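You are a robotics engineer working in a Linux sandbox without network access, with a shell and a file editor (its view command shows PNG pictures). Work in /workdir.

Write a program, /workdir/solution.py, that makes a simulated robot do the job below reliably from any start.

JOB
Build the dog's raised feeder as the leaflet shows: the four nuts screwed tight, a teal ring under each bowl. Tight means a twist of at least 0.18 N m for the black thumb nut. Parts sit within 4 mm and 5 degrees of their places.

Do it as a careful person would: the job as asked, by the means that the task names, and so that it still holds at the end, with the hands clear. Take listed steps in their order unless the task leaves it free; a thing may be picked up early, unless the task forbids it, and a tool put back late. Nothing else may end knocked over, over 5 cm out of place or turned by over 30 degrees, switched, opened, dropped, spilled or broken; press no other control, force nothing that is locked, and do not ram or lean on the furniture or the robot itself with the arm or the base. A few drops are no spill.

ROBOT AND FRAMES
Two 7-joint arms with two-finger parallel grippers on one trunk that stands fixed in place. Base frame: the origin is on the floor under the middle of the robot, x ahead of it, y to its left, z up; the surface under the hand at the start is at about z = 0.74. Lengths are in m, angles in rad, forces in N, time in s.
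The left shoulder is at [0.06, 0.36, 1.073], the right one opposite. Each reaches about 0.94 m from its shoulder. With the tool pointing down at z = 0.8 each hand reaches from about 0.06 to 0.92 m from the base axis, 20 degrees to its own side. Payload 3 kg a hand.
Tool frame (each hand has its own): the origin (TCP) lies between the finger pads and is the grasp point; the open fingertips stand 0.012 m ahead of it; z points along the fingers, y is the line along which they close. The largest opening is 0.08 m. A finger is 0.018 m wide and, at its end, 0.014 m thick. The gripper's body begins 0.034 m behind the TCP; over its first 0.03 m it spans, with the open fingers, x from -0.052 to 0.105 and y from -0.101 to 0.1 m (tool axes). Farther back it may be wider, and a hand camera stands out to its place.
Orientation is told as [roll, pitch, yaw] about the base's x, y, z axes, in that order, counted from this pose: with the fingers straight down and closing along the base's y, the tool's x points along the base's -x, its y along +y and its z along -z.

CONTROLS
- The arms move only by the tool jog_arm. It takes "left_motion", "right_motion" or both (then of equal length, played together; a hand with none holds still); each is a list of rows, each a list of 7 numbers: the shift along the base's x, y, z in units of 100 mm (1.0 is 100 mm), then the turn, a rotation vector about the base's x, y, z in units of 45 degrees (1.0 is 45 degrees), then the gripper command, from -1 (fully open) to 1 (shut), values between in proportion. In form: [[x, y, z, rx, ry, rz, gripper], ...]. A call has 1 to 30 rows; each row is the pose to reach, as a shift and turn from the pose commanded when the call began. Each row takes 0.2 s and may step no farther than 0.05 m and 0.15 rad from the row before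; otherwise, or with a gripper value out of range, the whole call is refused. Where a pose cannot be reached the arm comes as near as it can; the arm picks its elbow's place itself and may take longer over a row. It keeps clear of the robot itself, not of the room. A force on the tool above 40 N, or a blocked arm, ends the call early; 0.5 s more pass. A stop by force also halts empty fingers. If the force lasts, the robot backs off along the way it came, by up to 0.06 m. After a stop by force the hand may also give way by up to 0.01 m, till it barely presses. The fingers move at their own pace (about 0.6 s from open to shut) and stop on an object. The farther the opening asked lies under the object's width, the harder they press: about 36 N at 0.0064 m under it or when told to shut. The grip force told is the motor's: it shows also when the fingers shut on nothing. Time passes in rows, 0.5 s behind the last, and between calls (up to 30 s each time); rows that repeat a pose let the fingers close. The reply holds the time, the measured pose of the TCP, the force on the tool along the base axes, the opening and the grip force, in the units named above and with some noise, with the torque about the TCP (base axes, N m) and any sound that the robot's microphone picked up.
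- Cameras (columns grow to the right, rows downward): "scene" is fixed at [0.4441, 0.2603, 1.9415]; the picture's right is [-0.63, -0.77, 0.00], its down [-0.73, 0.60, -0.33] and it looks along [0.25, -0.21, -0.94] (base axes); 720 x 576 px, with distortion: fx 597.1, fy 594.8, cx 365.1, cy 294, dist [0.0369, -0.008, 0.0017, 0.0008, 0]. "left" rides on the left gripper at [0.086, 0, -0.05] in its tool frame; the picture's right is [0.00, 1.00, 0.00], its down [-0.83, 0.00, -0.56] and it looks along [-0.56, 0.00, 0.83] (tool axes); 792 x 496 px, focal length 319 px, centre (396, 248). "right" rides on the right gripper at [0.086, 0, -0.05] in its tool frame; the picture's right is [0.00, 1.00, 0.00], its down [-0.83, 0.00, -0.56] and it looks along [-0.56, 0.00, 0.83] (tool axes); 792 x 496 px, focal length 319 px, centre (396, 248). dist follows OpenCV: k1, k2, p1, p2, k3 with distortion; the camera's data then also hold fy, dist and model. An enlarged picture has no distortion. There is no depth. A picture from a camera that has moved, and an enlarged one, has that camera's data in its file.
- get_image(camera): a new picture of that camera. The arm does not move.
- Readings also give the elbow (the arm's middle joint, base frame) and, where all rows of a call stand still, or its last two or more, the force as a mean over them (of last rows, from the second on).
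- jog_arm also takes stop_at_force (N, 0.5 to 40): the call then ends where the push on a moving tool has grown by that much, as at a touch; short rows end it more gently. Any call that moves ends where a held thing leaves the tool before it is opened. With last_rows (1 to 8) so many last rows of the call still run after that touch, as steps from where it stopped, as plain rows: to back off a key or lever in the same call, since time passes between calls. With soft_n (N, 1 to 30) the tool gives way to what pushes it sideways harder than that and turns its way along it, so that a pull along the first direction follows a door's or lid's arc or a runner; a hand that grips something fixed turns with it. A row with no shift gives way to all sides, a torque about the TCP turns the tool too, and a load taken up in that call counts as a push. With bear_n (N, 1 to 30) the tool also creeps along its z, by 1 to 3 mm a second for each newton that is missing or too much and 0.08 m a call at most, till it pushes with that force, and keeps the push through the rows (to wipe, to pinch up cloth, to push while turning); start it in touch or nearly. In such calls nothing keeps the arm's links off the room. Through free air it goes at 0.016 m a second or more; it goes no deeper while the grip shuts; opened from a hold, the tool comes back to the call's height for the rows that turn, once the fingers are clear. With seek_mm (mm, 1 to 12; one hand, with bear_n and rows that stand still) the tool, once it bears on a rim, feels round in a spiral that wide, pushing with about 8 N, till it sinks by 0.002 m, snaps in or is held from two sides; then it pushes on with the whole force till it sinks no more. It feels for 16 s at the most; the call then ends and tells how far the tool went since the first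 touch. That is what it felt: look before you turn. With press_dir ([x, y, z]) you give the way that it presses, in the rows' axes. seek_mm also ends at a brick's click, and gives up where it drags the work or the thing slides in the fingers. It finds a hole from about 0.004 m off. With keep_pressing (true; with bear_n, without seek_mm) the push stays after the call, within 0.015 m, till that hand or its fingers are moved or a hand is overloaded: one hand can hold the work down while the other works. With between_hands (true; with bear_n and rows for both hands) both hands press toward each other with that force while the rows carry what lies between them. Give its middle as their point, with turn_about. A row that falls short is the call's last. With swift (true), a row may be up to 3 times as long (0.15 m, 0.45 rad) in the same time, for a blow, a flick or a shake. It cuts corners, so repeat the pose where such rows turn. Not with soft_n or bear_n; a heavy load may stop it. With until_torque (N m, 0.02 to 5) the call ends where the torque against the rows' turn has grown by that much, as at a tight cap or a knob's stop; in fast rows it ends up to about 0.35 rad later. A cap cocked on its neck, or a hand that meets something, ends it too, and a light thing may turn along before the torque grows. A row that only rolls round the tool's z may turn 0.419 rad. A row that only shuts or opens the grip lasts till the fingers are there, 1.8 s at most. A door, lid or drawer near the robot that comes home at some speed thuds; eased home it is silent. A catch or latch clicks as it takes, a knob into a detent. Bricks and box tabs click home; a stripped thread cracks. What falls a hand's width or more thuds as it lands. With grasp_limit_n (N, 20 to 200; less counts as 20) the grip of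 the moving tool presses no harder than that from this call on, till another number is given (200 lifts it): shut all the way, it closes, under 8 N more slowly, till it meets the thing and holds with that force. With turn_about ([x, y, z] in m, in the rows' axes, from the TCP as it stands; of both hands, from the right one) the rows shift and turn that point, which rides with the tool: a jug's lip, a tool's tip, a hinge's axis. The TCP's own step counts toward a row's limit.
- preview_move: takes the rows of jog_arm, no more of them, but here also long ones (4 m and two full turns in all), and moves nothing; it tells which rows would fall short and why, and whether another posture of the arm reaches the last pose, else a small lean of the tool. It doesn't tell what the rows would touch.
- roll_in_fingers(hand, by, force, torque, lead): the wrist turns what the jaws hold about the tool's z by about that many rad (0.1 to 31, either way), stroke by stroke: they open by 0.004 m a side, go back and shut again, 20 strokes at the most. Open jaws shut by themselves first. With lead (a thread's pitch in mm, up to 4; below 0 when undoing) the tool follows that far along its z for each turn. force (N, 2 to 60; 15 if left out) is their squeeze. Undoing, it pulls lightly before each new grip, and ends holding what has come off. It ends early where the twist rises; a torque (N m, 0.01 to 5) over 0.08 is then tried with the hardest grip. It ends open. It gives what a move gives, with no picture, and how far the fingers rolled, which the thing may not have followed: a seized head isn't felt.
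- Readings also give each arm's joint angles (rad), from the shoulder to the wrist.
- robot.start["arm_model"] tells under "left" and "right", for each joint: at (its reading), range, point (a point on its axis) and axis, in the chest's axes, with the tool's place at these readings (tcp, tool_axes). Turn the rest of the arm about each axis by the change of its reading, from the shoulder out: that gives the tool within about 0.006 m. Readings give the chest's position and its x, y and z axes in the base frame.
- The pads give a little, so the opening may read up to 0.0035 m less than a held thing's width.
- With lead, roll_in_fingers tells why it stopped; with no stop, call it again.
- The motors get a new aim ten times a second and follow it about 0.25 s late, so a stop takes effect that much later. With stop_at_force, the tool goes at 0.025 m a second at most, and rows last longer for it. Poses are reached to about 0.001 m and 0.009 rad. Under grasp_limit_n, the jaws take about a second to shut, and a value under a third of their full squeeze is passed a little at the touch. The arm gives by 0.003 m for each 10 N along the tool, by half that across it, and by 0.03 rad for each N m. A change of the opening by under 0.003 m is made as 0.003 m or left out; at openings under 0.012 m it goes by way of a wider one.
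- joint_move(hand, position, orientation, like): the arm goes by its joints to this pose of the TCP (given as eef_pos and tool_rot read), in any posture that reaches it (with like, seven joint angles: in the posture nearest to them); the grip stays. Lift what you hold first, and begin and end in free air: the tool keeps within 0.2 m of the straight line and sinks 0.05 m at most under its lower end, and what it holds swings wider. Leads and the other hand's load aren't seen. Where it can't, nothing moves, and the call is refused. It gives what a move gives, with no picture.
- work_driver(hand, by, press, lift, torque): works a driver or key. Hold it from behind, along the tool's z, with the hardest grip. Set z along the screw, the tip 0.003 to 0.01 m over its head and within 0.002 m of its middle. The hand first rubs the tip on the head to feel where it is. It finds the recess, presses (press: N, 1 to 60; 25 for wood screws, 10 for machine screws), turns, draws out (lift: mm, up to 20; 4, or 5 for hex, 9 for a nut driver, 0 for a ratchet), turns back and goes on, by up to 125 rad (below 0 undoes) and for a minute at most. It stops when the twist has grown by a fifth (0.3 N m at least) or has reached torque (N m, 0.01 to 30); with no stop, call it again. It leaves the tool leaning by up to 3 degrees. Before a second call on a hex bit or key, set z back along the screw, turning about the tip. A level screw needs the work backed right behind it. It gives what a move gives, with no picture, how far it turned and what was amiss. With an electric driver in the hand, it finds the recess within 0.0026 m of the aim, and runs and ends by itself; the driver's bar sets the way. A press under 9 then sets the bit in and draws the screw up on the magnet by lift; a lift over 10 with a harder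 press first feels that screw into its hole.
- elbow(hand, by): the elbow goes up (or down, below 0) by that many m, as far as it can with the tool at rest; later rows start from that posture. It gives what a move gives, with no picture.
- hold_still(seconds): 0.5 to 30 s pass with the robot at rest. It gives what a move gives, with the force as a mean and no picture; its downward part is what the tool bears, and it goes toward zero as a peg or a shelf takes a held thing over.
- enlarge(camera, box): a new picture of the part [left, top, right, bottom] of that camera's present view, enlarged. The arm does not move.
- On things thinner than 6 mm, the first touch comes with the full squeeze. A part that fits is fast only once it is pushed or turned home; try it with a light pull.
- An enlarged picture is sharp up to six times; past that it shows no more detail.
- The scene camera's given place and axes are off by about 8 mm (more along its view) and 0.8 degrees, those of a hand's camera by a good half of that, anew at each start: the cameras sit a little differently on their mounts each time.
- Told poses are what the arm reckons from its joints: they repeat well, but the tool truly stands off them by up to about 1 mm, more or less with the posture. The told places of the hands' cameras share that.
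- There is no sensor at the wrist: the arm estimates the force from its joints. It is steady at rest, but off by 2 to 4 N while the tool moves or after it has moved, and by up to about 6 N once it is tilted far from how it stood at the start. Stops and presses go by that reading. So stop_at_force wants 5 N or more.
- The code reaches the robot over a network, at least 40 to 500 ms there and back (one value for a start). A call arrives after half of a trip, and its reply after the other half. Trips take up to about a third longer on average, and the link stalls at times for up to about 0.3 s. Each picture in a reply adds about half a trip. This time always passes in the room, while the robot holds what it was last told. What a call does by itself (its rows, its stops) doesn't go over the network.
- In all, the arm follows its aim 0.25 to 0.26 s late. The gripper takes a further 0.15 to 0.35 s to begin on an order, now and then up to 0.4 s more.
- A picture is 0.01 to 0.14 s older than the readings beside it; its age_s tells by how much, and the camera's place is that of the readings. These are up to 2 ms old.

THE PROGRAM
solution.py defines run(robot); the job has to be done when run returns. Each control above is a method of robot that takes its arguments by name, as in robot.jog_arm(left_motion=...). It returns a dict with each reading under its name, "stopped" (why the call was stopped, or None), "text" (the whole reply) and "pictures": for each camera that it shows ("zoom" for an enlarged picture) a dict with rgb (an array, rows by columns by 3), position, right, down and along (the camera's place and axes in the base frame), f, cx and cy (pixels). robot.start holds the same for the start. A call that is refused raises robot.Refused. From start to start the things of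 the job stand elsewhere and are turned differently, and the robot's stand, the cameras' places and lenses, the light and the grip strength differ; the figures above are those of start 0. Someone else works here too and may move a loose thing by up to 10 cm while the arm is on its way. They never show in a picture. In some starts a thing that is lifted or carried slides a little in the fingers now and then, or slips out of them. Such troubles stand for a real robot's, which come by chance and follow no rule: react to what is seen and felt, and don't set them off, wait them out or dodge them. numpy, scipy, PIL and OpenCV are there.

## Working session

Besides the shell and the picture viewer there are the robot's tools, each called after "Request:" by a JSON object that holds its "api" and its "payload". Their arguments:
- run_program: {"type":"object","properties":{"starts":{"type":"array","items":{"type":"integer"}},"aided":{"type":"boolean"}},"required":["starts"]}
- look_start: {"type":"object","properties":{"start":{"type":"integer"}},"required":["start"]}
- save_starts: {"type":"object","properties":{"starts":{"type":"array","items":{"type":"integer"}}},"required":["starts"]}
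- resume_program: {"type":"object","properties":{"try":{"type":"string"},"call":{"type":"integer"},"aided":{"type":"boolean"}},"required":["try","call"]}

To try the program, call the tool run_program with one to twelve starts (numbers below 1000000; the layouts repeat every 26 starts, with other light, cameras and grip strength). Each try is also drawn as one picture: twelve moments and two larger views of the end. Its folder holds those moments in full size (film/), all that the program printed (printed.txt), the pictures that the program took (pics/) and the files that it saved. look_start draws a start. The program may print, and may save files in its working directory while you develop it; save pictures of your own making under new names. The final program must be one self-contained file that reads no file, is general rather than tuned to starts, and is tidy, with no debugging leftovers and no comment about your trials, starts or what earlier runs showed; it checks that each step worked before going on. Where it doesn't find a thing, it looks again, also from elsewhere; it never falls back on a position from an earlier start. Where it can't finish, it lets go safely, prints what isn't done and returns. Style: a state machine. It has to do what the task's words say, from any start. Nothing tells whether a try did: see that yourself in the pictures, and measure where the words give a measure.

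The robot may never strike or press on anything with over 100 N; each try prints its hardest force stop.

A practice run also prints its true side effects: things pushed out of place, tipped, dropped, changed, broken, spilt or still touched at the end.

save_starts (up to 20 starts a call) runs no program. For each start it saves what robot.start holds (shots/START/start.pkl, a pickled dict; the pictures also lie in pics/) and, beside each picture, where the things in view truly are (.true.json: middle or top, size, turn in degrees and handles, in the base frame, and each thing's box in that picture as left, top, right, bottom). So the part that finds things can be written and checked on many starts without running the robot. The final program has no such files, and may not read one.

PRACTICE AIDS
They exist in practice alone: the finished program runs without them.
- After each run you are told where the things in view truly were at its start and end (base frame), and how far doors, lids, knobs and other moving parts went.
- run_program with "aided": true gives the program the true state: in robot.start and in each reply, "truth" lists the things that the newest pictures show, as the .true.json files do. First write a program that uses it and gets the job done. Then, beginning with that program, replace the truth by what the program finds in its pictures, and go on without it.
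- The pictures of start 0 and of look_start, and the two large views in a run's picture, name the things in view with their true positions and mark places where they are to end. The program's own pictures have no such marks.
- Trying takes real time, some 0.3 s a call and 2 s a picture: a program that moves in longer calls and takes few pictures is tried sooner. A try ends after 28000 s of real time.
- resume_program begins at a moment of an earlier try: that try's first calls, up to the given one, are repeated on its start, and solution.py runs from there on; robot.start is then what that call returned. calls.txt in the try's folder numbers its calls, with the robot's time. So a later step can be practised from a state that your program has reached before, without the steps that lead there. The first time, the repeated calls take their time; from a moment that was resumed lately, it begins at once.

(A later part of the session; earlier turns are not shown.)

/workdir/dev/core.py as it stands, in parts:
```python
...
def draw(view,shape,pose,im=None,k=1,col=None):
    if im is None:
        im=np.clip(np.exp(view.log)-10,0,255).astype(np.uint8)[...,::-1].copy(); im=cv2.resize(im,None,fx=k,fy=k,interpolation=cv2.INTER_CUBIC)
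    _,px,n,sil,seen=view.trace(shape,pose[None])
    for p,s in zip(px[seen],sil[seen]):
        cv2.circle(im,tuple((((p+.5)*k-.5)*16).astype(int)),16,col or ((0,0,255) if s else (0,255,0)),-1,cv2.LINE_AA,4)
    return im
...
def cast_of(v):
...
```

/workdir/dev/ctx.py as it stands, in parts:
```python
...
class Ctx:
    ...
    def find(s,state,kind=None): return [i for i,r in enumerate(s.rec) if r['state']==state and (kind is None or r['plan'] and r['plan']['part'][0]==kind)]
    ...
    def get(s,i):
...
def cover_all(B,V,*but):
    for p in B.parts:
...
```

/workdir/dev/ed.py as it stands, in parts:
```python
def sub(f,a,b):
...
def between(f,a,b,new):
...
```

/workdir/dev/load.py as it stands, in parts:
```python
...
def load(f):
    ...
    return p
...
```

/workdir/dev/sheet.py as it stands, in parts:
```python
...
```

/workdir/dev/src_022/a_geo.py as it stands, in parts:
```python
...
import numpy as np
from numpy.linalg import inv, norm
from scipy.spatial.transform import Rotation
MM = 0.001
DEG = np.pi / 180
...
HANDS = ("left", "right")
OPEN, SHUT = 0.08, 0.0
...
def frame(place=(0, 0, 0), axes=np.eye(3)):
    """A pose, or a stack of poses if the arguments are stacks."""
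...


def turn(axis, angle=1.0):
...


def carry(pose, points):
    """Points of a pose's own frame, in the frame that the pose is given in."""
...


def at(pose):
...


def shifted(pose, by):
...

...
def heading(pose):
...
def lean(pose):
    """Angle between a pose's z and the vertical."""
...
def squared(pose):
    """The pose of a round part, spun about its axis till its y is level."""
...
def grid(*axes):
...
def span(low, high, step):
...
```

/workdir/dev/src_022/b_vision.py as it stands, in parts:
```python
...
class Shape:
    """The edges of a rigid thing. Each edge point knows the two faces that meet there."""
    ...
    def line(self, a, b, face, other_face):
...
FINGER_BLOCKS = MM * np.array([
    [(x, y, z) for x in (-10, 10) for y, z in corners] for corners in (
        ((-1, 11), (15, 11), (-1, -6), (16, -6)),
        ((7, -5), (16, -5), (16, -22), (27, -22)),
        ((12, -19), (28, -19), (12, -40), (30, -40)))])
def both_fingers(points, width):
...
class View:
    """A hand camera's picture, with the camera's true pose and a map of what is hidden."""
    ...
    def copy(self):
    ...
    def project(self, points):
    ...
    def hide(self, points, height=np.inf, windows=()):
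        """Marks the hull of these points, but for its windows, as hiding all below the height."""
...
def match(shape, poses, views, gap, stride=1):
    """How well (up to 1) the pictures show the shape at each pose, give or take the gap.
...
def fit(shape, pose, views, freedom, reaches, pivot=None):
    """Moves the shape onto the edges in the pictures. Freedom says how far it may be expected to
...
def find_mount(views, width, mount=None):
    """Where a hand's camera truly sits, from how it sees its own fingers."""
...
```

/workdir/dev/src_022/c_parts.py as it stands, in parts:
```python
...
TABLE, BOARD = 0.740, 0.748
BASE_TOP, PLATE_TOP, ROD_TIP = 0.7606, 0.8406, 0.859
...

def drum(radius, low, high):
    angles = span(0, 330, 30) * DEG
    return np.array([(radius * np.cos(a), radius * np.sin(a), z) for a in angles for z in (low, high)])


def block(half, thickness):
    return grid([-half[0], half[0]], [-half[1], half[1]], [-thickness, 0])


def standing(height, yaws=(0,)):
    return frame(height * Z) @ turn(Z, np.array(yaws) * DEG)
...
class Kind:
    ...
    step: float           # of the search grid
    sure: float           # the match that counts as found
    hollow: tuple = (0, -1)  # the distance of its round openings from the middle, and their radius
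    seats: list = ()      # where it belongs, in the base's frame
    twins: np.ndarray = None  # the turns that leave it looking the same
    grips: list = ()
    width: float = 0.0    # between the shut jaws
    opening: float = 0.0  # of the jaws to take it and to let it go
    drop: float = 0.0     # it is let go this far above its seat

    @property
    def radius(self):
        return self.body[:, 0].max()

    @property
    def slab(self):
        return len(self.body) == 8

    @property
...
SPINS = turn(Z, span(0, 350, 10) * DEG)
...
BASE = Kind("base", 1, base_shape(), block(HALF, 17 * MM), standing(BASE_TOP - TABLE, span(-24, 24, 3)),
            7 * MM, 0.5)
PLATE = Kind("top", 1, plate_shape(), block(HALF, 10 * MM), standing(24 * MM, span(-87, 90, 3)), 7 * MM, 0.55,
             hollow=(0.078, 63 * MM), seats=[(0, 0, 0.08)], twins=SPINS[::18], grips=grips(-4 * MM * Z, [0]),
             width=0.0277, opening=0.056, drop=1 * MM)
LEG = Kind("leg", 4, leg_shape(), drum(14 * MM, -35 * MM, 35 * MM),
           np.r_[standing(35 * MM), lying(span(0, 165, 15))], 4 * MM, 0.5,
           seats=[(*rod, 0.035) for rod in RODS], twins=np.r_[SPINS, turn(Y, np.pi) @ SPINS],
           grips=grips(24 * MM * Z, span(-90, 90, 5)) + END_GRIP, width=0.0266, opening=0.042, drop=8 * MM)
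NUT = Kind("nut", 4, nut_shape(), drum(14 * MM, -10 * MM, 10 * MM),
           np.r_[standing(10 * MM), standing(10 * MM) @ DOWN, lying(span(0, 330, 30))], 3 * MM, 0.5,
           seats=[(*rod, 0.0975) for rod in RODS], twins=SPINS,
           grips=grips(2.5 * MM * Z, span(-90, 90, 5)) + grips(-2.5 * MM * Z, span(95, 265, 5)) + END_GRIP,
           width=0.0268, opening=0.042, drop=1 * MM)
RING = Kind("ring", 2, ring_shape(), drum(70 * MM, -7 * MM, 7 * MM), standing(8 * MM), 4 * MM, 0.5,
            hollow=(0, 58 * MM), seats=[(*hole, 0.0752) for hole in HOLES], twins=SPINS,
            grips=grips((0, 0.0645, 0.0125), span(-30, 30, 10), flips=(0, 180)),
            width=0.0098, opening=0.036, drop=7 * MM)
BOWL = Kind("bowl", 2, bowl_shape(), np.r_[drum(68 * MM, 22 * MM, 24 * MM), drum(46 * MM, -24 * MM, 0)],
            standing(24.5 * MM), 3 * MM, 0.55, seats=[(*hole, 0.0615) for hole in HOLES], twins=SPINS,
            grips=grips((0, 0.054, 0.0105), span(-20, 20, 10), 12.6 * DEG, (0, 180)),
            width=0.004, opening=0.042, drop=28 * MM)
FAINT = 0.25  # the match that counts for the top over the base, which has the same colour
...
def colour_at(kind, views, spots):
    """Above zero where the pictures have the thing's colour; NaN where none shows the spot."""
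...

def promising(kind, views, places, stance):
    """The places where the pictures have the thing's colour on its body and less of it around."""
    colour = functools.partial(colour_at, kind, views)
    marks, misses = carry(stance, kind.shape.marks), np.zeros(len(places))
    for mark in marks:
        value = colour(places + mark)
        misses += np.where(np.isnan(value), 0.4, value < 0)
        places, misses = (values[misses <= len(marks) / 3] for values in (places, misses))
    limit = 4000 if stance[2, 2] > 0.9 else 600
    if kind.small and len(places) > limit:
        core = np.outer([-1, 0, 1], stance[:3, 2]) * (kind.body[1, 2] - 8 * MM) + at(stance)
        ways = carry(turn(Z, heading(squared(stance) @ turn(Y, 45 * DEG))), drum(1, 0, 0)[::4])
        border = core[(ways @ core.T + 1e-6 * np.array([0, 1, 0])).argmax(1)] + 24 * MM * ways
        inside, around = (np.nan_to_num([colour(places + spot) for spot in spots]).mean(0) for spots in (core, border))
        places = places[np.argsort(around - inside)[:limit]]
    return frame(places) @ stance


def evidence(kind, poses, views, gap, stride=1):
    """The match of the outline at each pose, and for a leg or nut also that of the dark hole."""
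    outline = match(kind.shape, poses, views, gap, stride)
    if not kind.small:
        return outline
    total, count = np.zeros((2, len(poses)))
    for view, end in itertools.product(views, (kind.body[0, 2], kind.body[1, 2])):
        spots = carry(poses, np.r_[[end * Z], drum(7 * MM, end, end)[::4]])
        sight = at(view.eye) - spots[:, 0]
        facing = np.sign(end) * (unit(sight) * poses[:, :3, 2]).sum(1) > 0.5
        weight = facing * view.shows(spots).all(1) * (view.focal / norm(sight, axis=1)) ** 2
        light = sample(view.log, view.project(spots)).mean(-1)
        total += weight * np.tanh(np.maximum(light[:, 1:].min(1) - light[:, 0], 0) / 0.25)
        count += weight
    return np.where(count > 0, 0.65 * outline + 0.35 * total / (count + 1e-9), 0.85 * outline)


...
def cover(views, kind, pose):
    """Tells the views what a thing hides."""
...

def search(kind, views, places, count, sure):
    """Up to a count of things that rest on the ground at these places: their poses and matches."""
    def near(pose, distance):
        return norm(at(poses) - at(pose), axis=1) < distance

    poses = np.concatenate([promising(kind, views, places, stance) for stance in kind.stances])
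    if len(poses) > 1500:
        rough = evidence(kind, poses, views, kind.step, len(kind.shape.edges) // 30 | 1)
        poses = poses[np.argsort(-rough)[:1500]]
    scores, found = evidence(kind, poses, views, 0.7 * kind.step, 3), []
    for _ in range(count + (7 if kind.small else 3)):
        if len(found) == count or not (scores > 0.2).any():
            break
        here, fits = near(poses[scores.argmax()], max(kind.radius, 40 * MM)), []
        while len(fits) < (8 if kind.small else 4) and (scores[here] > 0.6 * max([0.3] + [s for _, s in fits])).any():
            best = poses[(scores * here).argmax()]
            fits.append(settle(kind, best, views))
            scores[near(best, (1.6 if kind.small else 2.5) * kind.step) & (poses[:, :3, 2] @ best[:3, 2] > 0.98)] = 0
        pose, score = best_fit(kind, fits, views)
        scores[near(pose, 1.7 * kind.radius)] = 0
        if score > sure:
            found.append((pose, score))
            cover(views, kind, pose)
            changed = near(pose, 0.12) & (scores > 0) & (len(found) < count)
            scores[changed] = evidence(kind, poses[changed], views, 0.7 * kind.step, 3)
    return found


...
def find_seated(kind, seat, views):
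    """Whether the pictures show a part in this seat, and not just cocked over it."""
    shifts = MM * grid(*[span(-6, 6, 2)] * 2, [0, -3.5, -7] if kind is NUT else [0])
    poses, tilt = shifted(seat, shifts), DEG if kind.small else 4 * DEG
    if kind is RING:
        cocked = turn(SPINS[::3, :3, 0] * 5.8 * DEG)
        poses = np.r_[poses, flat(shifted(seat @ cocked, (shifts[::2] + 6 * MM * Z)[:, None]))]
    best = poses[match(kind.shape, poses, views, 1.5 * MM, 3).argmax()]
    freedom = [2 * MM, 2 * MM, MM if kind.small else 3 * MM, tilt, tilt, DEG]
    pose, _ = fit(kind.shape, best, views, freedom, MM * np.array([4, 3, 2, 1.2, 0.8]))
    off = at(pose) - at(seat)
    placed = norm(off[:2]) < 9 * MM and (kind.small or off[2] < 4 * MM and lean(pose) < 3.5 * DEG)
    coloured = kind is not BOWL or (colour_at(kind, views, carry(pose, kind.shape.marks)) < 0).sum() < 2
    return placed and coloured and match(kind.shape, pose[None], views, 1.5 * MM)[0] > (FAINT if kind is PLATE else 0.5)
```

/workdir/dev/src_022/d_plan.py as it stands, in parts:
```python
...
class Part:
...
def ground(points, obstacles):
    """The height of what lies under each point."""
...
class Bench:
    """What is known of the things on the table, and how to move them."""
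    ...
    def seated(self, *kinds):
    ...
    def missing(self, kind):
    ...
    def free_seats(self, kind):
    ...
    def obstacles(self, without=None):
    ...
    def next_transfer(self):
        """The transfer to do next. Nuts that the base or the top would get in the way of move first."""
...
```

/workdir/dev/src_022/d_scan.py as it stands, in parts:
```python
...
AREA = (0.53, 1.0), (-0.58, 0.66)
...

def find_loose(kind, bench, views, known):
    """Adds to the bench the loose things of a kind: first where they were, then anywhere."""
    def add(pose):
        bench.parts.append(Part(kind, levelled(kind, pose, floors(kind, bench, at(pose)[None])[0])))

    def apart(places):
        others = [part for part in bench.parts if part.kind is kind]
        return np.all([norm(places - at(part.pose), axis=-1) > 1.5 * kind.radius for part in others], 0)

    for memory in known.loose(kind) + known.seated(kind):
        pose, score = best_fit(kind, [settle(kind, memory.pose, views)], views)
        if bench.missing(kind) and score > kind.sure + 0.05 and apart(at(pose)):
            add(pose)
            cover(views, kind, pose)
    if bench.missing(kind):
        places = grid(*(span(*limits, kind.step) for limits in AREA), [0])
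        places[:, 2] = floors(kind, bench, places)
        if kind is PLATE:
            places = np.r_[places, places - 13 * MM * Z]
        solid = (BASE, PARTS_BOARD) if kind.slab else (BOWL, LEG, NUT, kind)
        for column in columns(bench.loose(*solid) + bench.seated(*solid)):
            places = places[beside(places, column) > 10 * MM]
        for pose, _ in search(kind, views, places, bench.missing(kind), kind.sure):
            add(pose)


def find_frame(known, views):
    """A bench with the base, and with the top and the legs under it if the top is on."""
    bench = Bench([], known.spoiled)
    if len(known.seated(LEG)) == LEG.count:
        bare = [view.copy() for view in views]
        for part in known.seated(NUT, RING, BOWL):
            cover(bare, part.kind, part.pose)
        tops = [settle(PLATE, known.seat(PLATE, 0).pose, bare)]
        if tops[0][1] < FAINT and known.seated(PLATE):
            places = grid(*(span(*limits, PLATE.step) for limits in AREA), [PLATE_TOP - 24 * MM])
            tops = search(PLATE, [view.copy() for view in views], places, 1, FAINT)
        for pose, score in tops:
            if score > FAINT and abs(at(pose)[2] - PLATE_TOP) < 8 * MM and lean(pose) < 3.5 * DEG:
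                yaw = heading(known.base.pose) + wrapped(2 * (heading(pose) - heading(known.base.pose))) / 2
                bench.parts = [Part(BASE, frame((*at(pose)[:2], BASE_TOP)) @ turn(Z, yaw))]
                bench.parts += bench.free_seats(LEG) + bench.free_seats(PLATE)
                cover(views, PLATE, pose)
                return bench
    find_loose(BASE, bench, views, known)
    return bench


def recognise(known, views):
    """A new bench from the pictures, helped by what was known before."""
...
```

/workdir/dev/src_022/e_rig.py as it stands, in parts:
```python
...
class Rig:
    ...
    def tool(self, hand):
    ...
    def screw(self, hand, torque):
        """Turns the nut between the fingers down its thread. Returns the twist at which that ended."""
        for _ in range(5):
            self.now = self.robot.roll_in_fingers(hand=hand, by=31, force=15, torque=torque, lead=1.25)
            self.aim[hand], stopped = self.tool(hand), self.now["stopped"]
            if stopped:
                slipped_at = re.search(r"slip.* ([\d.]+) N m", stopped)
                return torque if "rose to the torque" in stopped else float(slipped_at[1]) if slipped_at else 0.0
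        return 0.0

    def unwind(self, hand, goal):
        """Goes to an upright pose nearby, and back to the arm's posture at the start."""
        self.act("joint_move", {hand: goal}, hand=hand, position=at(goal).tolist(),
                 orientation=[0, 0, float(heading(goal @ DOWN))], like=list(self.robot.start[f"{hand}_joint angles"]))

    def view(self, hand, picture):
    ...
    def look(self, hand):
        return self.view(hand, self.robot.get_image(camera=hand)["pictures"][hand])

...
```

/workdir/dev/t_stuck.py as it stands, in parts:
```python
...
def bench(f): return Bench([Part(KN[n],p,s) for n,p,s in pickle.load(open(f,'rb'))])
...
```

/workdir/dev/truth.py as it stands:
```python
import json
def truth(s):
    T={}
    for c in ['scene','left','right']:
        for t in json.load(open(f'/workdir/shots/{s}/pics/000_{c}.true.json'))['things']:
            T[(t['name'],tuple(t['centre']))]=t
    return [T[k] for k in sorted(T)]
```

View /workdir/runs/022_start158/film.png

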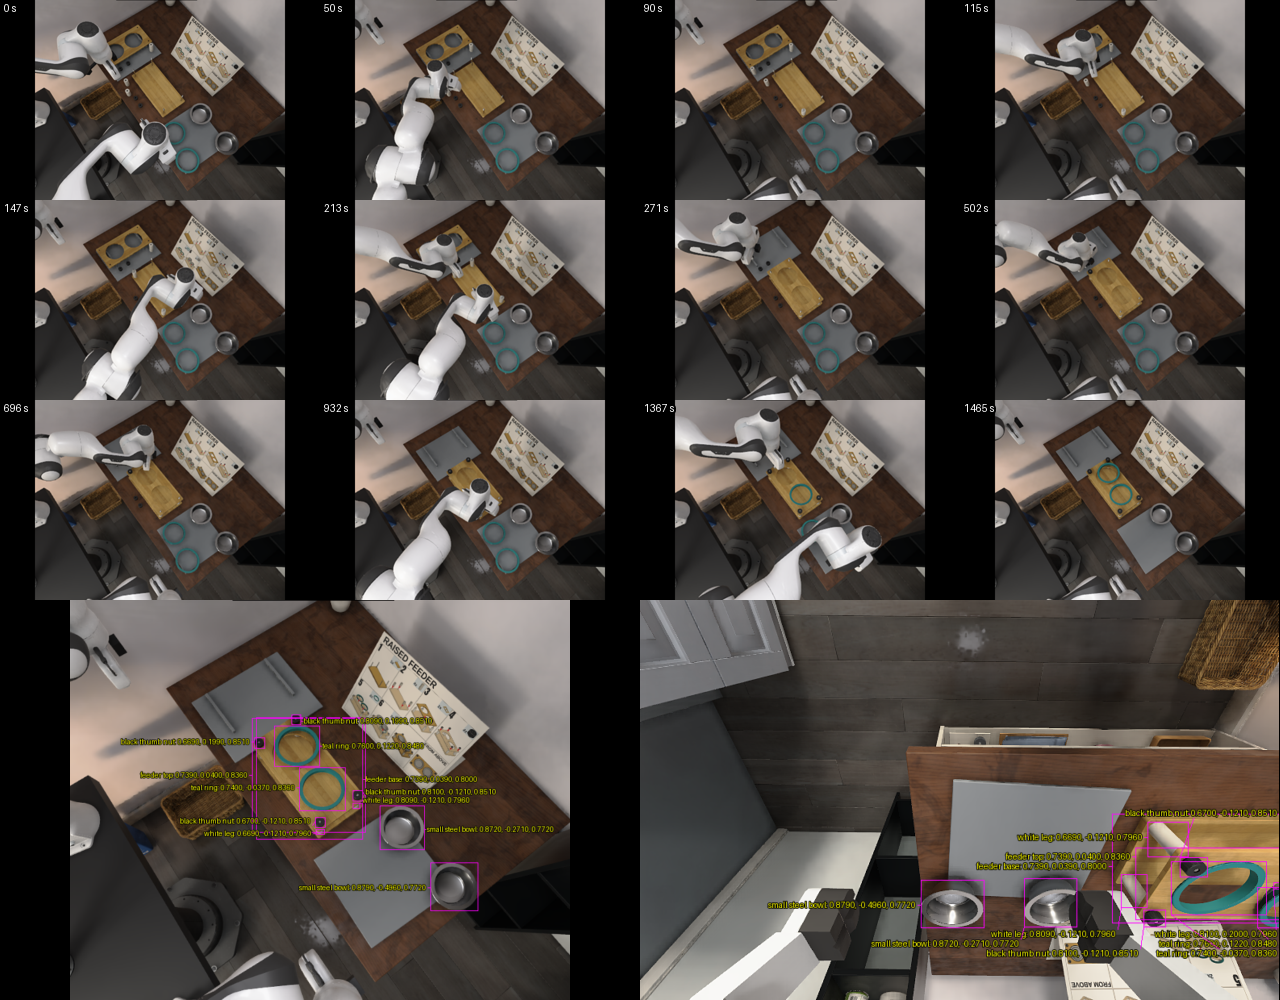

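```bash
cd /workdir/runs; python - <<'E'
import cv2,numpy as np
ims=[]
for s in (160,165,166,169,171,172,174,178,180):
    im=cv2.imread(f'022_start{s}/film.png'); import glob
    f=sorted(glob.glob(f'022_start{s}/film/*.png'))[-1]; im=cv2.imread(f); h,w=im.shape[:2]
    c=im[int(.12*h):int(.78*h),int(.2*w):int(.8*w)].copy(); c=cv2.resize(c,(432,380)); cv2.putText(c,str(s),(5,25),0,0.9,(0,255,255),2); ims.append(c)
cv2.imwrite('/workdir/dev/s1.png',np.vstack([np.hstack(ims[i:i+3]) for i in (0,3,6)]))
E
awk '{print $1,$2,$4}' 022_start171/calls.txt | sed 's/jog_arm/j/;s/get_image/I/;s/enlarge/E/;s/roll_in_fingers/ROLL/;s/joint_move/JM/' | awk '{printf "%s:%d%s ",$1,$2,$3}' | cut -c1-3000
```

```text
1:0I 2:0E 3:0E 4:1I 5:1E 6:1E 7:3j 8:3I 9:3I 10:5j 11:5I 12:5I 13:8j 14:8I 15:9I 16:11j 17:11I 18:11I 19:43j 20:46j 21:47j 22:48I 23:48E 24:50j 25:52j 26:54j 27:56j 28:58j 29:59j 30:59I 31:59E 32:59E 33:61j 34:62j 35:64j 36:69j 37:70j 38:72j 39:72I 40:72E 41:76j 42:80j 43:81j 44:81I 45:82E 46:83j 47:87j 48:88j 49:91j 50:93j 51:94j 52:94I 53:94E 54:94E 55:96j 56:97j 57:99j 58:102j 59:108j 60:109j 61:111j 62:112j 63:112I 64:113E 65:117j 66:120j 67:122j 68:122I 69:122E 70:124j 71:127j 72:128j 73:131j 74:132j 75:133j 76:133I 77:133E 78:134E 79:135j 80:136j 81:139j 82:141j 83:149j 84:150j 85:152j 86:154j 87:154I 88:154E 89:156j 90:158j 91:158I 92:158E 93:160j 94:163j 95:164j 96:166j 97:169j 98:170j 99:170I 100:170E 101:171E 102:172j 103:173j 104:176j 105:178j 106:184j 107:186j 108:188j 109:189j 110:189I 111:189E 112:190j 113:193j 114:194I 115:194I 116:196j 117:198j 118:200j 119:204j 120:205j 121:208j 122:208I 123:208I 124:211j 125:214j 126:216j 127:216I 128:218j 129:221j 130:222j 131:225j 132:228j 133:230j 134:230I 135:230E 136:230E 137:232j 138:233j 139:236j 140:238j 141:242j 142:245j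 143:246j 144:248j 145:250j 146:250I 147:254j 148:256j 149:256I 150:256E 151:258j 152:261j 153:263j 154:265j 155:268j 156:270j 157:270I 158:270E 159:270E 160:271j 161:273j 162:275j 163:276j 164:277j 165:279j 166:279I 167:279E 168:283j 169:286j 170:287j 171:287I 172:289j 173:291j 174:293j 175:356ROLL 176:418ROLL 177:485ROLL 178:526ROLL 179:527j 180:528j 181:531JM 182:531I 183:533j 184:536j 185:537j 186:541j 187:544j 188:546j 189:546I 190:546E 191:548j 192:551j 193:552j 194:555j 195:556j 196:558j 197:558I 198:558E 199:558E 200:560j 201:561j 202:564j 203:565j 204:566j 205:567j 206:568I 207:568E 208:570j 209:571j 210:571I 211:573j 212:575j 213:577j 214:641ROLL 215:702ROLL 216:738ROLL 217:739j 218:740j 219:745JM 220:745I 221:747j 222:750j 223:752j 224:755j 225:757j 226:757I 227:757E 228:759j 229:762j 230:763j 231:765j 232:766j 233:768j 234:770j 235:771I 236:771I 237:773j 238:773I 239:773I 240:775j 241:776I 242:776I 243:778j 244:778I 245:778I 246:788j 247:790j 248:792j 249:792I 250:792E 251:794j 252:797j 253:799j 254:801j 255:803j 256:804j 257:804I 258:804E 259:805E 260:806j 261:807j 262:810j 263:812j 264:813j 265:815j 266:816j 267:816I 268:816E 269:818j 270:819j 271:820I 272:821j 273:823j 274:825j 275:889ROLL 276:951ROLL 277:1007ROLL 278:1008j 279:1009j 280:1013JM 281:1013I 282:1015j 283:1018j 284:1019j 285:1028j 286:1028I 287:1029I 288:1031j 289:1031I 290:1031I 291:1033j 292:1033I 293:1033I 294:1035j 295:1036I 296:1036I 297:1042j 298:1048j 299:1050j 300:1050I 301:1050E 302:1052j 303:1055j 304:1057j 305:1059j 306:1062j 307:1064j 308:1064I 309:1064E 310:1064E 311:1065j 312:1067j 313:1069j 314:1070j 315:1071j 316:1073j 317:1073I 318:1073E 319:1077j 320:1079j 321:1079I 322:1080j 323:1083j 324:1084j 325:1146ROLL 326:1208ROLL 327:1253ROLL 328:1254j 329:1255j 330:1256JM 331:1257I 332:1259j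 333:1261j 334:1263j 335:1266j 336:1270j 337:1271j 338:1271I 339:1273j 340:1275j 341:1277j 342
```

View /workdir/dev/s1.png

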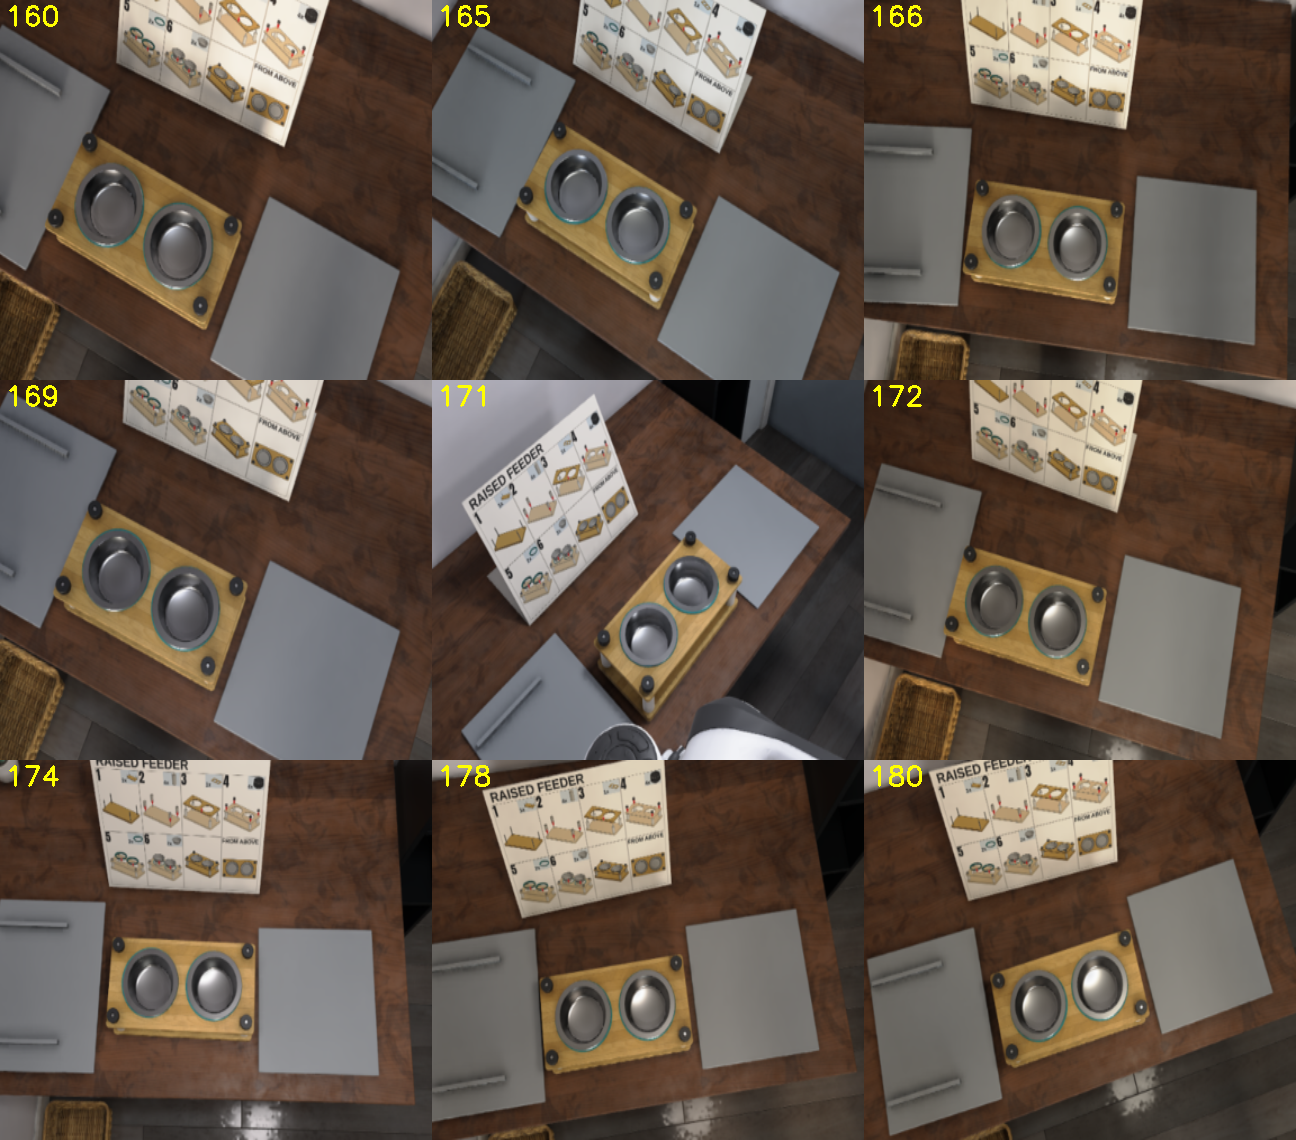

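```bash
cd /workdir/runs; for f in 01[3-9]*/log.txt; do awk -v f=${f%/log.txt} '/^FETCH/{last=$4" "$5" "$6" "$7" "$8" "$9" "$10} /\| .*left the tool/{n=split($0,a,"{"); print f, last, "|", $4,$5,$6,$7, substr(a[n],1,40)}' $f; done | cut -c1-170; cat ../dev/load.py; sed -n 40,70p ../dev/core.py
```

```text
016_start81 left nut [0.737 0.396 0.758] -> 0 | heard: thud ; stopped 'l': ([0.6391, 0.2927, 0.9599], [-0.2, 2
018_start107 left leg [0.901 0.398 0.783] -> 1 | heard: thud ; stopped 'l': ([0.9033, 0.3993, 0.9571], [0.6, 3.
018_start116 left leg [0.588 0.435 0.783] -> 0 | heard: thud ; stopped 'l': ([0.6864, 0.3515, 0.9594], [-0.6, 0
018_start116 left leg [0.88 0.45 0.783] -> 1 | heard: thud ; stopped 'l': ([0.8815, 0.4497, 0.9603], [-1.3, 0
018_start118 left leg [0.951 0.348 0.783] -> 1 | stopped in row 7 'l': ([0.952, 0.35, 0.9332], [0.6, -3.9,
019_start150 left nut [0.879 0.221 0.75 ] -> | stopped in row 7 'l': ([0.8794, 0.2212, 0.8975], [-1.7, -
import json, glob, cv2, numpy as np, os
def load(f):
    p={k:(np.array(v) if isinstance(v,list) else v) for k,v in json.load(open(f[:-4]+'.json')).items()}
    p['rgb']=cv2.imread(f)[...,::-1].copy(); p['file']=f
    return p
def pics(run,kind='*'):
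    return [load(f) for f in sorted(glob.glob(f'/workdir/runs/{run}/pics/*_{kind}.png'), key=lambda f:int(os.path.basename(f).split('_')[0]))]
            c=np.array(t['centre']); y=t['yaw']*DEG
            if k is BASE: pose=frame([*c[:2],BASE_TOP])@turn(Z,y+90*DEG)
            elif k is PLATE: pose=frame([*c[:2],0.772])@turn(Z,y-90*DEG)
            elif k is BOWL_BOARD: pose=frame([*c[:2],BOARD])@turn(Z,y)
            elif k is PARTS_BOARD: continue
            elif t['tilt']>80: pose=frame(c)@turn(Y,-90*DEG)
            else: pose=frame(c)
            P.append(Part(k,pose))
            if k is PLATE: P.append(Part(PARTS_BOARD,frame([*c[:2],BOARD])@turn(Z,y)@frame([0,-0.048,0])))
    return P
def tdesc(h,t):
    _,sw,roll,b=coordinates(h,t); z=t[:3,2]
    return 'tilt %2.0f dir %4.0f roll %4.0f'%(norm(sw)/DEG,wrapped(np.arctan2(z[1],z[0])-b)/DEG if norm(sw)>.03 else 0,roll/DEG)

def survey_views(run):
    if run.startswith('011'): return [view(p,run,h) for h in HANDS for p in pics(run,h)[0:3]]
    L=pickle.load(open(f'/workdir/runs/{run}/log.pkl','rb'))['lenses']; V=[]
    for h in HANDS:
        for p in pics(run,h)[1:5]:
            v=View(p,*L[h]); V.append(v)
            for blk in np.concatenate(both_fingers(FINGER_BLOCKS,0.08)): v.hide(carry(v.tool,blk))
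    return V
RUNS=sorted(r.split('/')[-1] for r in glob.glob('/workdir/runs/01[13]_*'))
```

```bash
cd /workdir/dev; export OMP_NUM_THREADS=1 OPENBLAS_NUM_THREADS=1; grep -c "def rests" src/*.py; diff -rq src src_022; ls ../runs/022_start158/pics | sort -n | head -22 | tr '\n' ' '; ls ../runs/022_start158/pics | sort -n | grep png | tail -40 | tr '\n' ' '
```

```text
src/a_geo.py:0
src/b_vision.py:0
src/c_parts.py:0
src/d_plan.py:0
src/d_scan.py:0
src/e_rig.py:0
src/f_job.py:0
000_left.json 000_left.png 000_right.json 000_right.png 000_scene.json 000_scene.png 001_left.json 001_left.png 002_zoom.json 002_zoom.png 003_zoom.json 003_zoom.png 004_right.json 004_right.png 005_zoom.json 005_zoom.png 006_zoom.json 006_zoom.png 008_left.json 008_left.png 009_right.json 009_right.png 350_left.png 357_left.png 366_left.png 373_right.png 380_right.png 387_right.png 390_right.png 398_left.png 399_right.png 402_left.png 403_right.png 405_left.png 406_right.png 408_left.png 409_right.png 413_right.png 423_left.png 424_right.png 426_left.png 427_right.png 429_left.png 430_right.png 432_left.png 433_right.png 435_left.png 436_right.png 438_left.png 439_right.png 441_left.png 442_right.png 444_left.png 445_right.png 447_left.png 448_right.png 451_left.png 452_right.png 454_left.png 455_right.png 457_left.png 458_right.png 
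```

```bash
cd /workdir/dev; export OMP_NUM_THREADS=1 OPENBLAS_NUM_THREADS=1; python - <<'E'
from ed import *
between('c_parts.py','def promising(','def evidence(','''def coloured(kind, views, poses):
    """Those of the poses at which the pictures have the thing's colour on most of its marks."""
    marks, misses = kind.shape.marks, np.zeros(len(poses))
    for mark in marks:
        value = colour_at(kind, views, at(poses) + poses[:, :3, :3] @ mark)
        misses += np.where(np.isnan(value), 0.4, value < 0)
        poses, misses = (values[misses <= len(marks) / 3] for values in (poses, misses))
    return poses


def promising(kind, views, places):
    """The poses on the ground at these places that have the thing's colour on its body and less of it around."""
    found = []
    for stance in kind.stances:
        poses, limit = coloured(kind, views, shifted(stance, places)), 4000 if stance[2, 2] > 0.9 else 600
        if kind.small and len(poses) > limit:
            core = np.outer([-1, 0, 1], stance[:3, 2]) * (kind.body[1, 2] - 8 * MM)
            ways = carry(turn(Z, heading(squared(stance) @ turn(Y, 45 * DEG))), drum(1, 0, 0)[::4])
            border = core[(ways @ core.T + 1e-6 * np.array([0, 1, 0])).argmax(1)] + 24 * MM * ways
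            inside, around = (np.nan_to_num([colour_at(kind, views, at(poses) + spot) for spot in spots]).mean(0)
                              for spots in (core, border))
            poses = poses[np.argsort(around - inside)[:limit]]
        found.append(poses)
    return np.concatenate(found)


''')
sub('c_parts.py','''def search(kind, views, places, count, sure):
    """Up to a count of things that rest on the ground at these places: their poses and matches."""''','''def search(kind, views, poses, count, sure):
    """Up to a count of things that are at or near some of these poses: their poses and matches."""''')
sub('c_parts.py','''    poses = np.concatenate([promising(kind, views, places, stance) for stance in kind.stances])
''','')
sub('c_parts.py','''    coloured = kind is not BOWL or (colour_at(kind, views, carry(pose, kind.shape.marks)) < 0).sum() < 2
    return placed and coloured and match(kind.shape, pose[None], views, 1.5 * MM)[0] > (FAINT if kind is PLATE else 0.5)''','''    steel = kind is not BOWL or (colour_at(kind, views, carry(pose, kind.shape.marks)) < 0).sum() < 2
    return placed and steel and match(kind.shape, pose[None], views, 1.5 * MM)[0] > (FAINT if kind is PLATE else 0.5)''')
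sub('c_parts.py','''def drum(radius, low, high):
    angles = span(0, 330, 30) * DEG
    return np.array([(radius * np.cos(a), radius * np.sin(a), z) for a in angles for z in (low, high)])
''','''def drum(radius, low, high):
    angles = span(0, 330, 30) * DEG
    return np.array([(radius * np.cos(a), radius * np.sin(a), z) for a in angles for z in (low, high)])


def circles(*sizes):
    """Points on circles round the z axis, each given by its radius and its height in mm."""
    angles = span(0, 345, 15) * DEG
    return MM * np.array([(radius * np.cos(a), radius * np.sin(a), z) for radius, z in sizes for a in angles])
''')
sub('c_parts.py','''    drop: float = 0.0     # it is let go this far above its seat
''','''    drop: float = 0.0     # it is let go this far above its seat
    underside: np.ndarray = None
''')
sub('c_parts.py','opening=0.036, drop=7 * MM)','opening=0.036, drop=7 * MM, underside=circles((60.5, -7.3), (69, 5.6)))')
sub('c_parts.py','''opening=0.042, drop=28 * MM)''','''opening=0.042, drop=28 * MM,
            underside=circles((22, -24), (45, -24), (48, -12), (51, 0), (54, 12), (66, 22)))''')
sub('d_scan.py','search(kind, views, places, bench.missing(kind), kind.sure)','search(kind, views, promising(kind, views, places), bench.missing(kind), kind.sure)')
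sub('d_scan.py','search(PLATE, [view.copy() for view in views], places, 1, FAINT)','search(PLATE, [view.copy() for view in views], promising(PLATE, views, places), 1, FAINT)')
sub('d_scan.py','''def find_frame(''','''def landings(kind, obstacles):
    """For each place, the pose in which a ring or bowl would lie lowest on the things there."""
    xs, ys = (span(*limits, kind.step) for limits in AREA)
    places, margin = grid(xs, ys, [0]), int(kind.radius / kind.step) + 4
    relief = np.float32(ground(places, obstacles)).reshape(len(xs), len(ys))
    shifts = sliding_window_view(np.pad(relief, margin, constant_values=TABLE), relief.shape)
    axes = [way * tilt * DEG for tilt in (3, 6, 10, 15, 20, 26, 33, 41, 50) for way in SPINS[::2, :3, 0]]
    tilts, heights = turn(np.array([0 * X] + axes)), []
    for points in np.float32(carry(tilts, kind.underside)):
        rows, cols = np.rint(points[:, :2] / kind.step).astype(int).T + margin
        heights.append((shifts[rows, cols] - points[:, 2, None, None]).max(0).ravel())
    return shifted(tilts[np.argmin(heights, 0)], places + np.outer(np.min(heights, 0), Z))


def find_fallen(kind, bench, views):
    """Adds to the bench the rings or bowls that lie on other things or lean against them."""
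    others = [at(part.pose) for part in bench.parts if part.kind is kind]
    poses = coloured(kind, views, landings(kind, bench.obstacles()))
    for pose, _ in search(kind, views, poses, bench.missing(kind), kind.sure):
        if all(norm(at(pose) - place) > 10 * MM for place in others):
            bench.parts.append(Part(kind, pose))


def find_frame(''')
sub('d_scan.py','''        find_loose(kind, bench, views, known)
    return bench''','''        find_loose(kind, bench, views, known)
    for kind in filter(bench.missing, (BOWL, RING)):
        find_fallen(kind, bench, views)
    return bench''')
sub('a_geo.py','from numpy.linalg','from numpy.lib.stride_tricks import sliding_window_view\nfrom numpy.linalg')
E
cat >> ctx.py <<'E'
def lenses_of(run):
    L={}; F=sorted(glob.glob(f'/workdir/runs/{run}/pics/00[1-6]_*.png'))
    for h,fs in zip(HANDS,(F[:3],F[3:])):
        v=View(load(fs[0])); m,_=find_mount([v],OPEN); m,f=find_mount([View(load(x)) for x in fs[1:]]+[v],OPEN,m); v.eye=v.tool@m; L[h]=m,cast_of(v)
    return L
def views_of(run,first,last,L,w=OPEN):
    V=[]
    for f in sorted(glob.glob(f'/workdir/runs/{run}/pics/*.png')):
        n,c=os.path.basename(f)[:-4].split('_')
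        if not first<=int(n)<=last or c=='scene': continue
        h=c if c!='zoom' else h; v=View(load(f),*L[h]); v.hand=h; V.append(v)
        for blk in np.concatenate(both_fingers(FINGER_BLOCKS,w)): v.hide(carry(v.tool,blk))
    return V
def desc(p): return '%s%s(%d,%d,%d,L%d)'%(p.kind.name[0],'' if p.seat is None else p.seat,*(at(p.pose)*1e3).round(),lean(p.pose)/DEG)
E
cat > t_fall.py <<'E'
from ctx import *
import time
run='022_start158'; L=lenses_of(run); V=views_of(run,423,433,L)
K=Bench([Part(BASE,frame((.739,.039,BASE_TOP)))])
for k in (LEG,PLATE,NUT): K.parts+=K.free_seats(k)
t=time.time(); N=recognise(K,V); print(len(V),time.time()-t,[desc(p) for p in N.parts])
for k in (RING,BOWL):
    t=time.time(); P=landings(k,N.obstacles()); print(k.name,len(P),time.time()-t)
pl=N.next_transfer(); print(pl.hand,pl.cost,desc(pl.part),desc(pl.target))
E
python t_fall.py
```

```text
8 18.920865774154663 ['b(738,40,761,L0)', 'l0(667,200,796,L0)', 'l1(807,201,796,L0)', 'l2(669,-120,796,L0)', 'l3(809,-119,796,L0)', 't0(738,40,841,L0)', 'r1(738,-38,836,L0)', 'n0(667,200,858,L0)', 'n1(807,201,858,L0)', 'b(880,-494,772,L0)', 'b(872,-269,772,L0)', 'p(763,385,748,L0)', 'b(745,-346,748,L0)', 'n(960,-487,754,L89)', 'r(759,122,850,L0)']
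ring 36698 0.1220707893371582
bowl 65412 1.3804988861083984Traceback (most recent call last):
  File "/workdir/dev/t_fall.py", line 9, in <module>
    pl=N.next_transfer(); print(pl.hand,pl.cost,desc(pl.part),desc(pl.target))
                                ^^^^^^^
AttributeError: 'NoneType' object has no attribute 'hand'
```

```bash
cd /workdir/dev; export OMP_NUM_THREADS=1 OPENBLAS_NUM_THREADS=1; cat > t_fall.py <<'E'
from ctx import *
import time,core
run='022_start158'; L=lenses_of(run); V=views_of(run,423,433,L)
K=Bench([Part(BASE,frame((.739,.039,BASE_TOP)))])
for k in (LEG,PLATE,NUT): K.parts+=K.free_seats(k)
B=find_frame(K,V); ims=[]
for seat in B.free_seats(NUT):
    kind=NUT; shifts = MM * grid(*[span(-6, 6, 2)] * 2, [0, -3.5, -7]); poses=shifted(seat.pose,shifts)
    best = poses[match(kind.shape, poses, V, 1.5 * MM, 3).argmax()]
    pose,_=fit(kind.shape,best,V,[2*MM,2*MM,MM,DEG,DEG,DEG],MM*np.array([4,3,2,1.2,.8]))
    print(seat.seat,((at(pose)-at(seat.pose))*1e3).round(1),match(kind.shape,pose[None],V,1.5*MM).round(2),[round(float(match(kind.shape,pose[None],[v],1.5*MM)[0]),2) for v in V])
    row=[]
    for v in V:
        c=v.project(at(pose)[None])[0].astype(int); im=draw(v,kind.shape,pose,k=3); im=cv2.copyMakeBorder(im,75,75,75,75,0); c=c*3+75
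        row.append(im[c[1]-75:c[1]+75,c[0]-75:c[0]+75] if 75<=c[0]<im.shape[1]-75 and 75<=c[1]<im.shape[0]-75 else np.zeros((150,150,3),np.uint8))
    ims.append(np.hstack(row))
pose=frame((.960,-.487,.754))@turn(Y,90*DEG); row=[]
for v in V:
        c=v.project(at(pose)[None])[0].astype(int); im=draw(v,Shape().line(0*X,X*1e-3,Z,Z),pose,k=3); im=cv2.copyMakeBorder(im,75,75,75,75,0); c=c*3+75
        row.append(im[c[1]-75:c[1]+75,c[0]-75:c[0]+75] if 75<=c[0]<im.shape[1]-75 and 75<=c[1]<im.shape[0]-75 else np.zeros((150,150,3),np.uint8))
ims.append(np.hstack(row))
cv2.imwrite('s1.png',np.vstack(ims))
E
python t_fall.py
```

```text
0 [ 1.6 -1.7 -7.1] [0.58] [0.56, 0.0, 0.62, 0.0, 0.77, 0.19, 0.0, 0.0]
1 [ 1.5 -1.1 -6. ] [0.66] [0.61, 0.35, 0.63, 0.0, 0.75, 0.42, 0.78, 0.0]
2 [ 0.2 -1.  -6.6] [0.46] [0.4, 0.46, 0.49, 0.29, 0.0, 0.54, 0.0, 0.0]
3 [ 0.1 -1.2 -5.4] [0.42] [0.5, 0.39, 0.39, 0.41, 0.0, 0.48, 0.0, 0.4]
```

View /workdir/dev/s1.png

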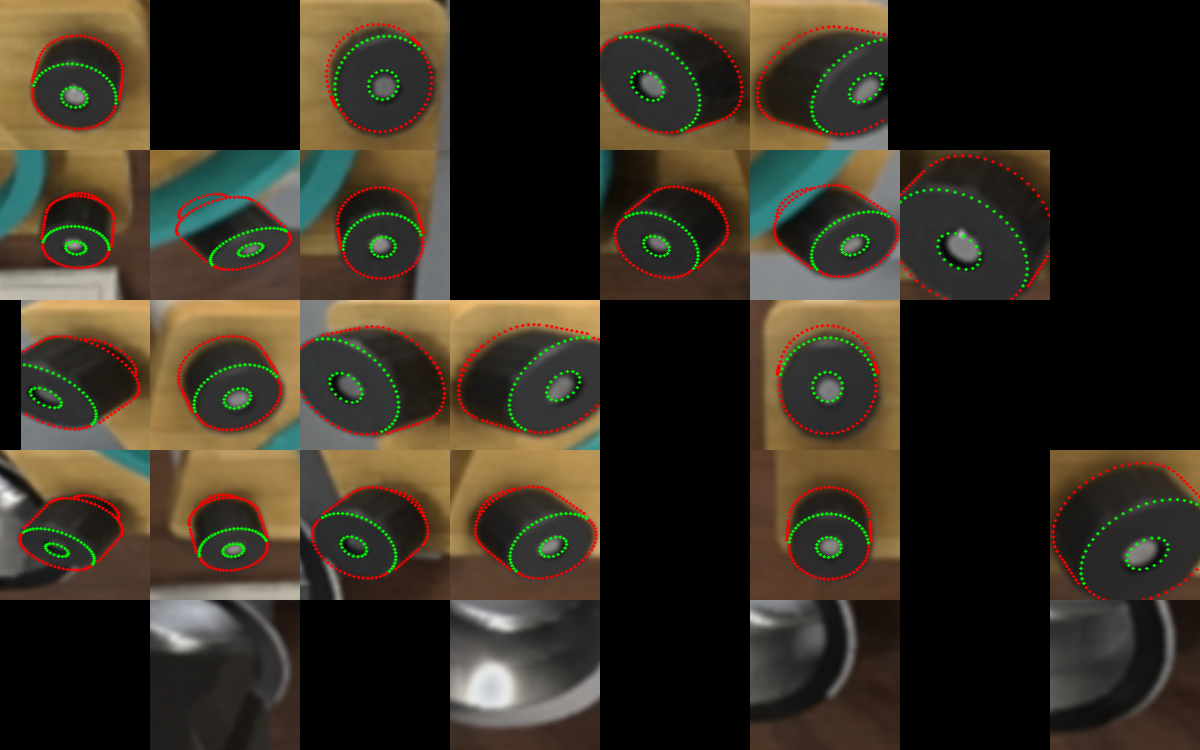

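```bash
cd /workdir/dev; export OMP_NUM_THREADS=1 OPENBLAS_NUM_THREADS=1; cat > t_nutseat.py <<'E'
# seated-nut evidence in surveys and release looks, for nuts that are there and seats that are free
from ctx import *
import sys
from multiprocessing import Pool
FACE=circles((9,10))[::3]
def ev(seat,V):
    kind=NUT; shifts = MM * grid(*[span(-6, 6, 2)] * 2, [0, -3.5, -7]); poses=shifted(seat,shifts)
    best = poses[match(kind.shape, poses, V, 1.5 * MM, 3).argmax()]
    pose,found=fit(kind.shape,best,V,[2*MM,2*MM,MM,DEG,DEG,DEG],MM*np.array([4,3,2,1.2,.8]))
    return match(kind.shape,pose[None],V,1.5*MM)[0],np.nanmean(np.r_[colour_at(NUT,V,carry(pose,FACE)),0]),found
def one(run):
    C=Ctx(run); o=[]
    for i in C.find('survey')+C.find('release','nut'):
        B,P,V=C.get(i)
        if not B.parts or not B.seated(PLATE) or not V: continue
        if C.rec[i]['state']=='survey':
            V=V[:8]; F=find_frame(B,V)
            if not F.seated(PLATE): continue
            for p in B.seated(BOWL,RING): cover(V,p.kind,F.seat(p.kind,p.seat).pose)
            on=[p.seat for p in B.seated(NUT)]
            for n in range(4): o.append(('S',n in on,run,C.rec[i]['calls'],n,*ev(F.seat(NUT,n).pose,V)))
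        elif P.target.seat is not None:
            cover_all(B,V,P.part); o.append(('R',True,run,C.rec[i]['calls'],P.target.seat,*ev(P.target.pose,V)))
    return o
cv2.setNumThreads(1)
runs=sorted(r.split('/')[-2] for r in glob.glob('/workdir/runs/01[5689]_*/rec.pkl'))
O=sum(Pool(2).map(one,runs),[]); pickle.dump(O,open('nutseat.pkl','wb'))
for w in 'SR':
  for on in (True,False):
    A=np.array([o[5:] for o in O if o[0]==w and o[1]==on])
    if len(A): print(w,on,len(A)); print(np.percentile(A,[0,2,10,50,90,98,100],axis=0).round(2).T)
print([ (o[2:5],np.round(o[5:],2).tolist()) for o in O if o[1] and o[5]<0.52]); print([ (o[2:5],np.round(o[5:],2).tolist()) for o in O if not o[1] and o[5]>0.3])
E
timeout 570 python t_nutseat.py
```

```text
S True 117
[[0.37 0.38 0.41 0.54 0.79 0.81 0.86]
 [0.15 0.21 0.24 0.27 0.32 0.33 0.34]
 [0.3  0.31 0.35 0.42 0.54 0.66 0.68]]
S False 27
[[-0.18 -0.17 -0.13 -0.1  -0.06 -0.02  0.  ]
 [-0.58 -0.58 -0.56 -0.47 -0.33 -0.29 -0.28]
 [ 0.12  0.12  0.13  0.16  0.25  0.26  0.26]]
R True 67
[[0.62 0.68 0.72 0.93 0.97 0.98 1.  ]
 [0.23 0.24 0.25 0.3  0.33 0.34 0.35]
 [0.31 0.4  0.42 0.52 0.64 0.7  0.71]]
[(('016_start81', 301, 1), [0.49, 0.28, 0.43]), (('016_start81', 301, 2), [0.42, 0.27, 0.36]), (('016_start81', 457, 1), [0.44, 0.28, 0.42]), (('016_start81', 457, 2), [0.45, 0.28, 0.41]), (('016_start81', 457, 3), [0.37, 0.28, 0.4]), (('016_start83', 538, 3), [0.51, 0.27, 0.48]), (('016_start84', 341, 0), [0.5, 0.28, 0.35]), (('016_start84', 341, 1), [0.49, 0.28, 0.49]), (('016_start84', 371, 1), [0.5, 0.28, 0.49]), (('016_start84', 449, 1), [0.48, 0.28, 0.49]), (('016_start86', 418, 2), [0.5, 0.32, 0.43]), (('016_start86', 418, 3), [0.51, 0.31, 0.45]), (('016_start89', 391, 3), [0.47, 0.29, 0.32]), (('016_start90', 345, 2), [0.41, 0.29, 0.35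]), (('016_start92', 378, 0), [0.49, 0.33, 0.34]), (('016_start92', 378, 1), [0.44, 0.33, 0.47]), (('016_start98', 408, 3), [0.46, 0.29, 0.47]), (('018_start107', 419, 0), [0.5, 0.28, 0.39]), (('018_start107', 419, 2), [0.39, 0.27, 0.32]), (('018_start107', 419, 3), [0.46, 0.23, 0.35]), (('018_start107', 437, 0), [0.49, 0.28, 0.38]), (('018_start107', 437, 2), [0.4, 0.27, 0.35]), (('018_start107', 437, 3), [0.46, 0.23, 0.36]), (('018_start107', 455, 0), [0.49, 0.28, 0.38]), (('018_start107', 455, 2), [0.38, 0.27, 0.32]), (('018_start107', 455, 3), [0.45, 0.24, 0.34]), (('018_start107', 473, 0), [0.51, 0.27, 0.4]), (('018_start107', 473, 2), [0.39, 0.27, 0.35]), (('018_start107', 473, 3), [0.48, 0.25, 0.36]), (('018_start107', 491, 0), [0.52, 0.27, 0.39]), (('018_start107', 491, 2), [0.38, 0.27, 0.36]), (('018_start107', 491, 3), [0.46, 0.23, 0.36]), (('018_start107', 553, 2), [0.45, 0.25, 0.39]), (('018_start115', 328, 1), [0.48, 0.27, 0.46]), (('018_start115', 328, 2), [0.49, 0.21, 0.3]), (('018_start115', 384, 1), [0.49, 0.27, 0.46]), (('018_start115', 384, 2), [0.43, 0.15, 0.33]), (('018_start115', 384, 3), [0.44, 0.26, 0.36]), (('018_start115', 403, 1), [0.46, 0.26, 0.36]), (('018_start115', 403, 2), [0.37, 0.21, 0.3]), (('018_start115', 403, 3), [0.42, 0.26, 0.35]), (('018_start115', 422, 1), [0.48, 0.27, 0.44]), (('018_start115', 422, 2), [0.51, 0.23, 0.3]), (('018_start115', 422, 3), [0.4, 0.25, 0.37]), (('018_start115', 568, 2), [0.46, 0.19, 0.32]), (('018_start115', 568, 3), [0.46, 0.24, 0.4]), (('018_start121', 403, 1), [0.51, 0.31, 0.5]), (('018_start124', 405, 2), [0.39, 0.24, 0.38]), (('018_start124', 405, 3), [0.47, 0.26, 0.38]), (('018_start124', 482, 2), [0.4, 0.26, 0.39]), (('018_start124', 482, 3), [0.47, 0.27, 0.37]), (('018_start90', 482, 2), [0.42, 0.29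, 0.4]), (('018_start90', 482, 3), [0.38, 0.29, 0.37])]
[]
```

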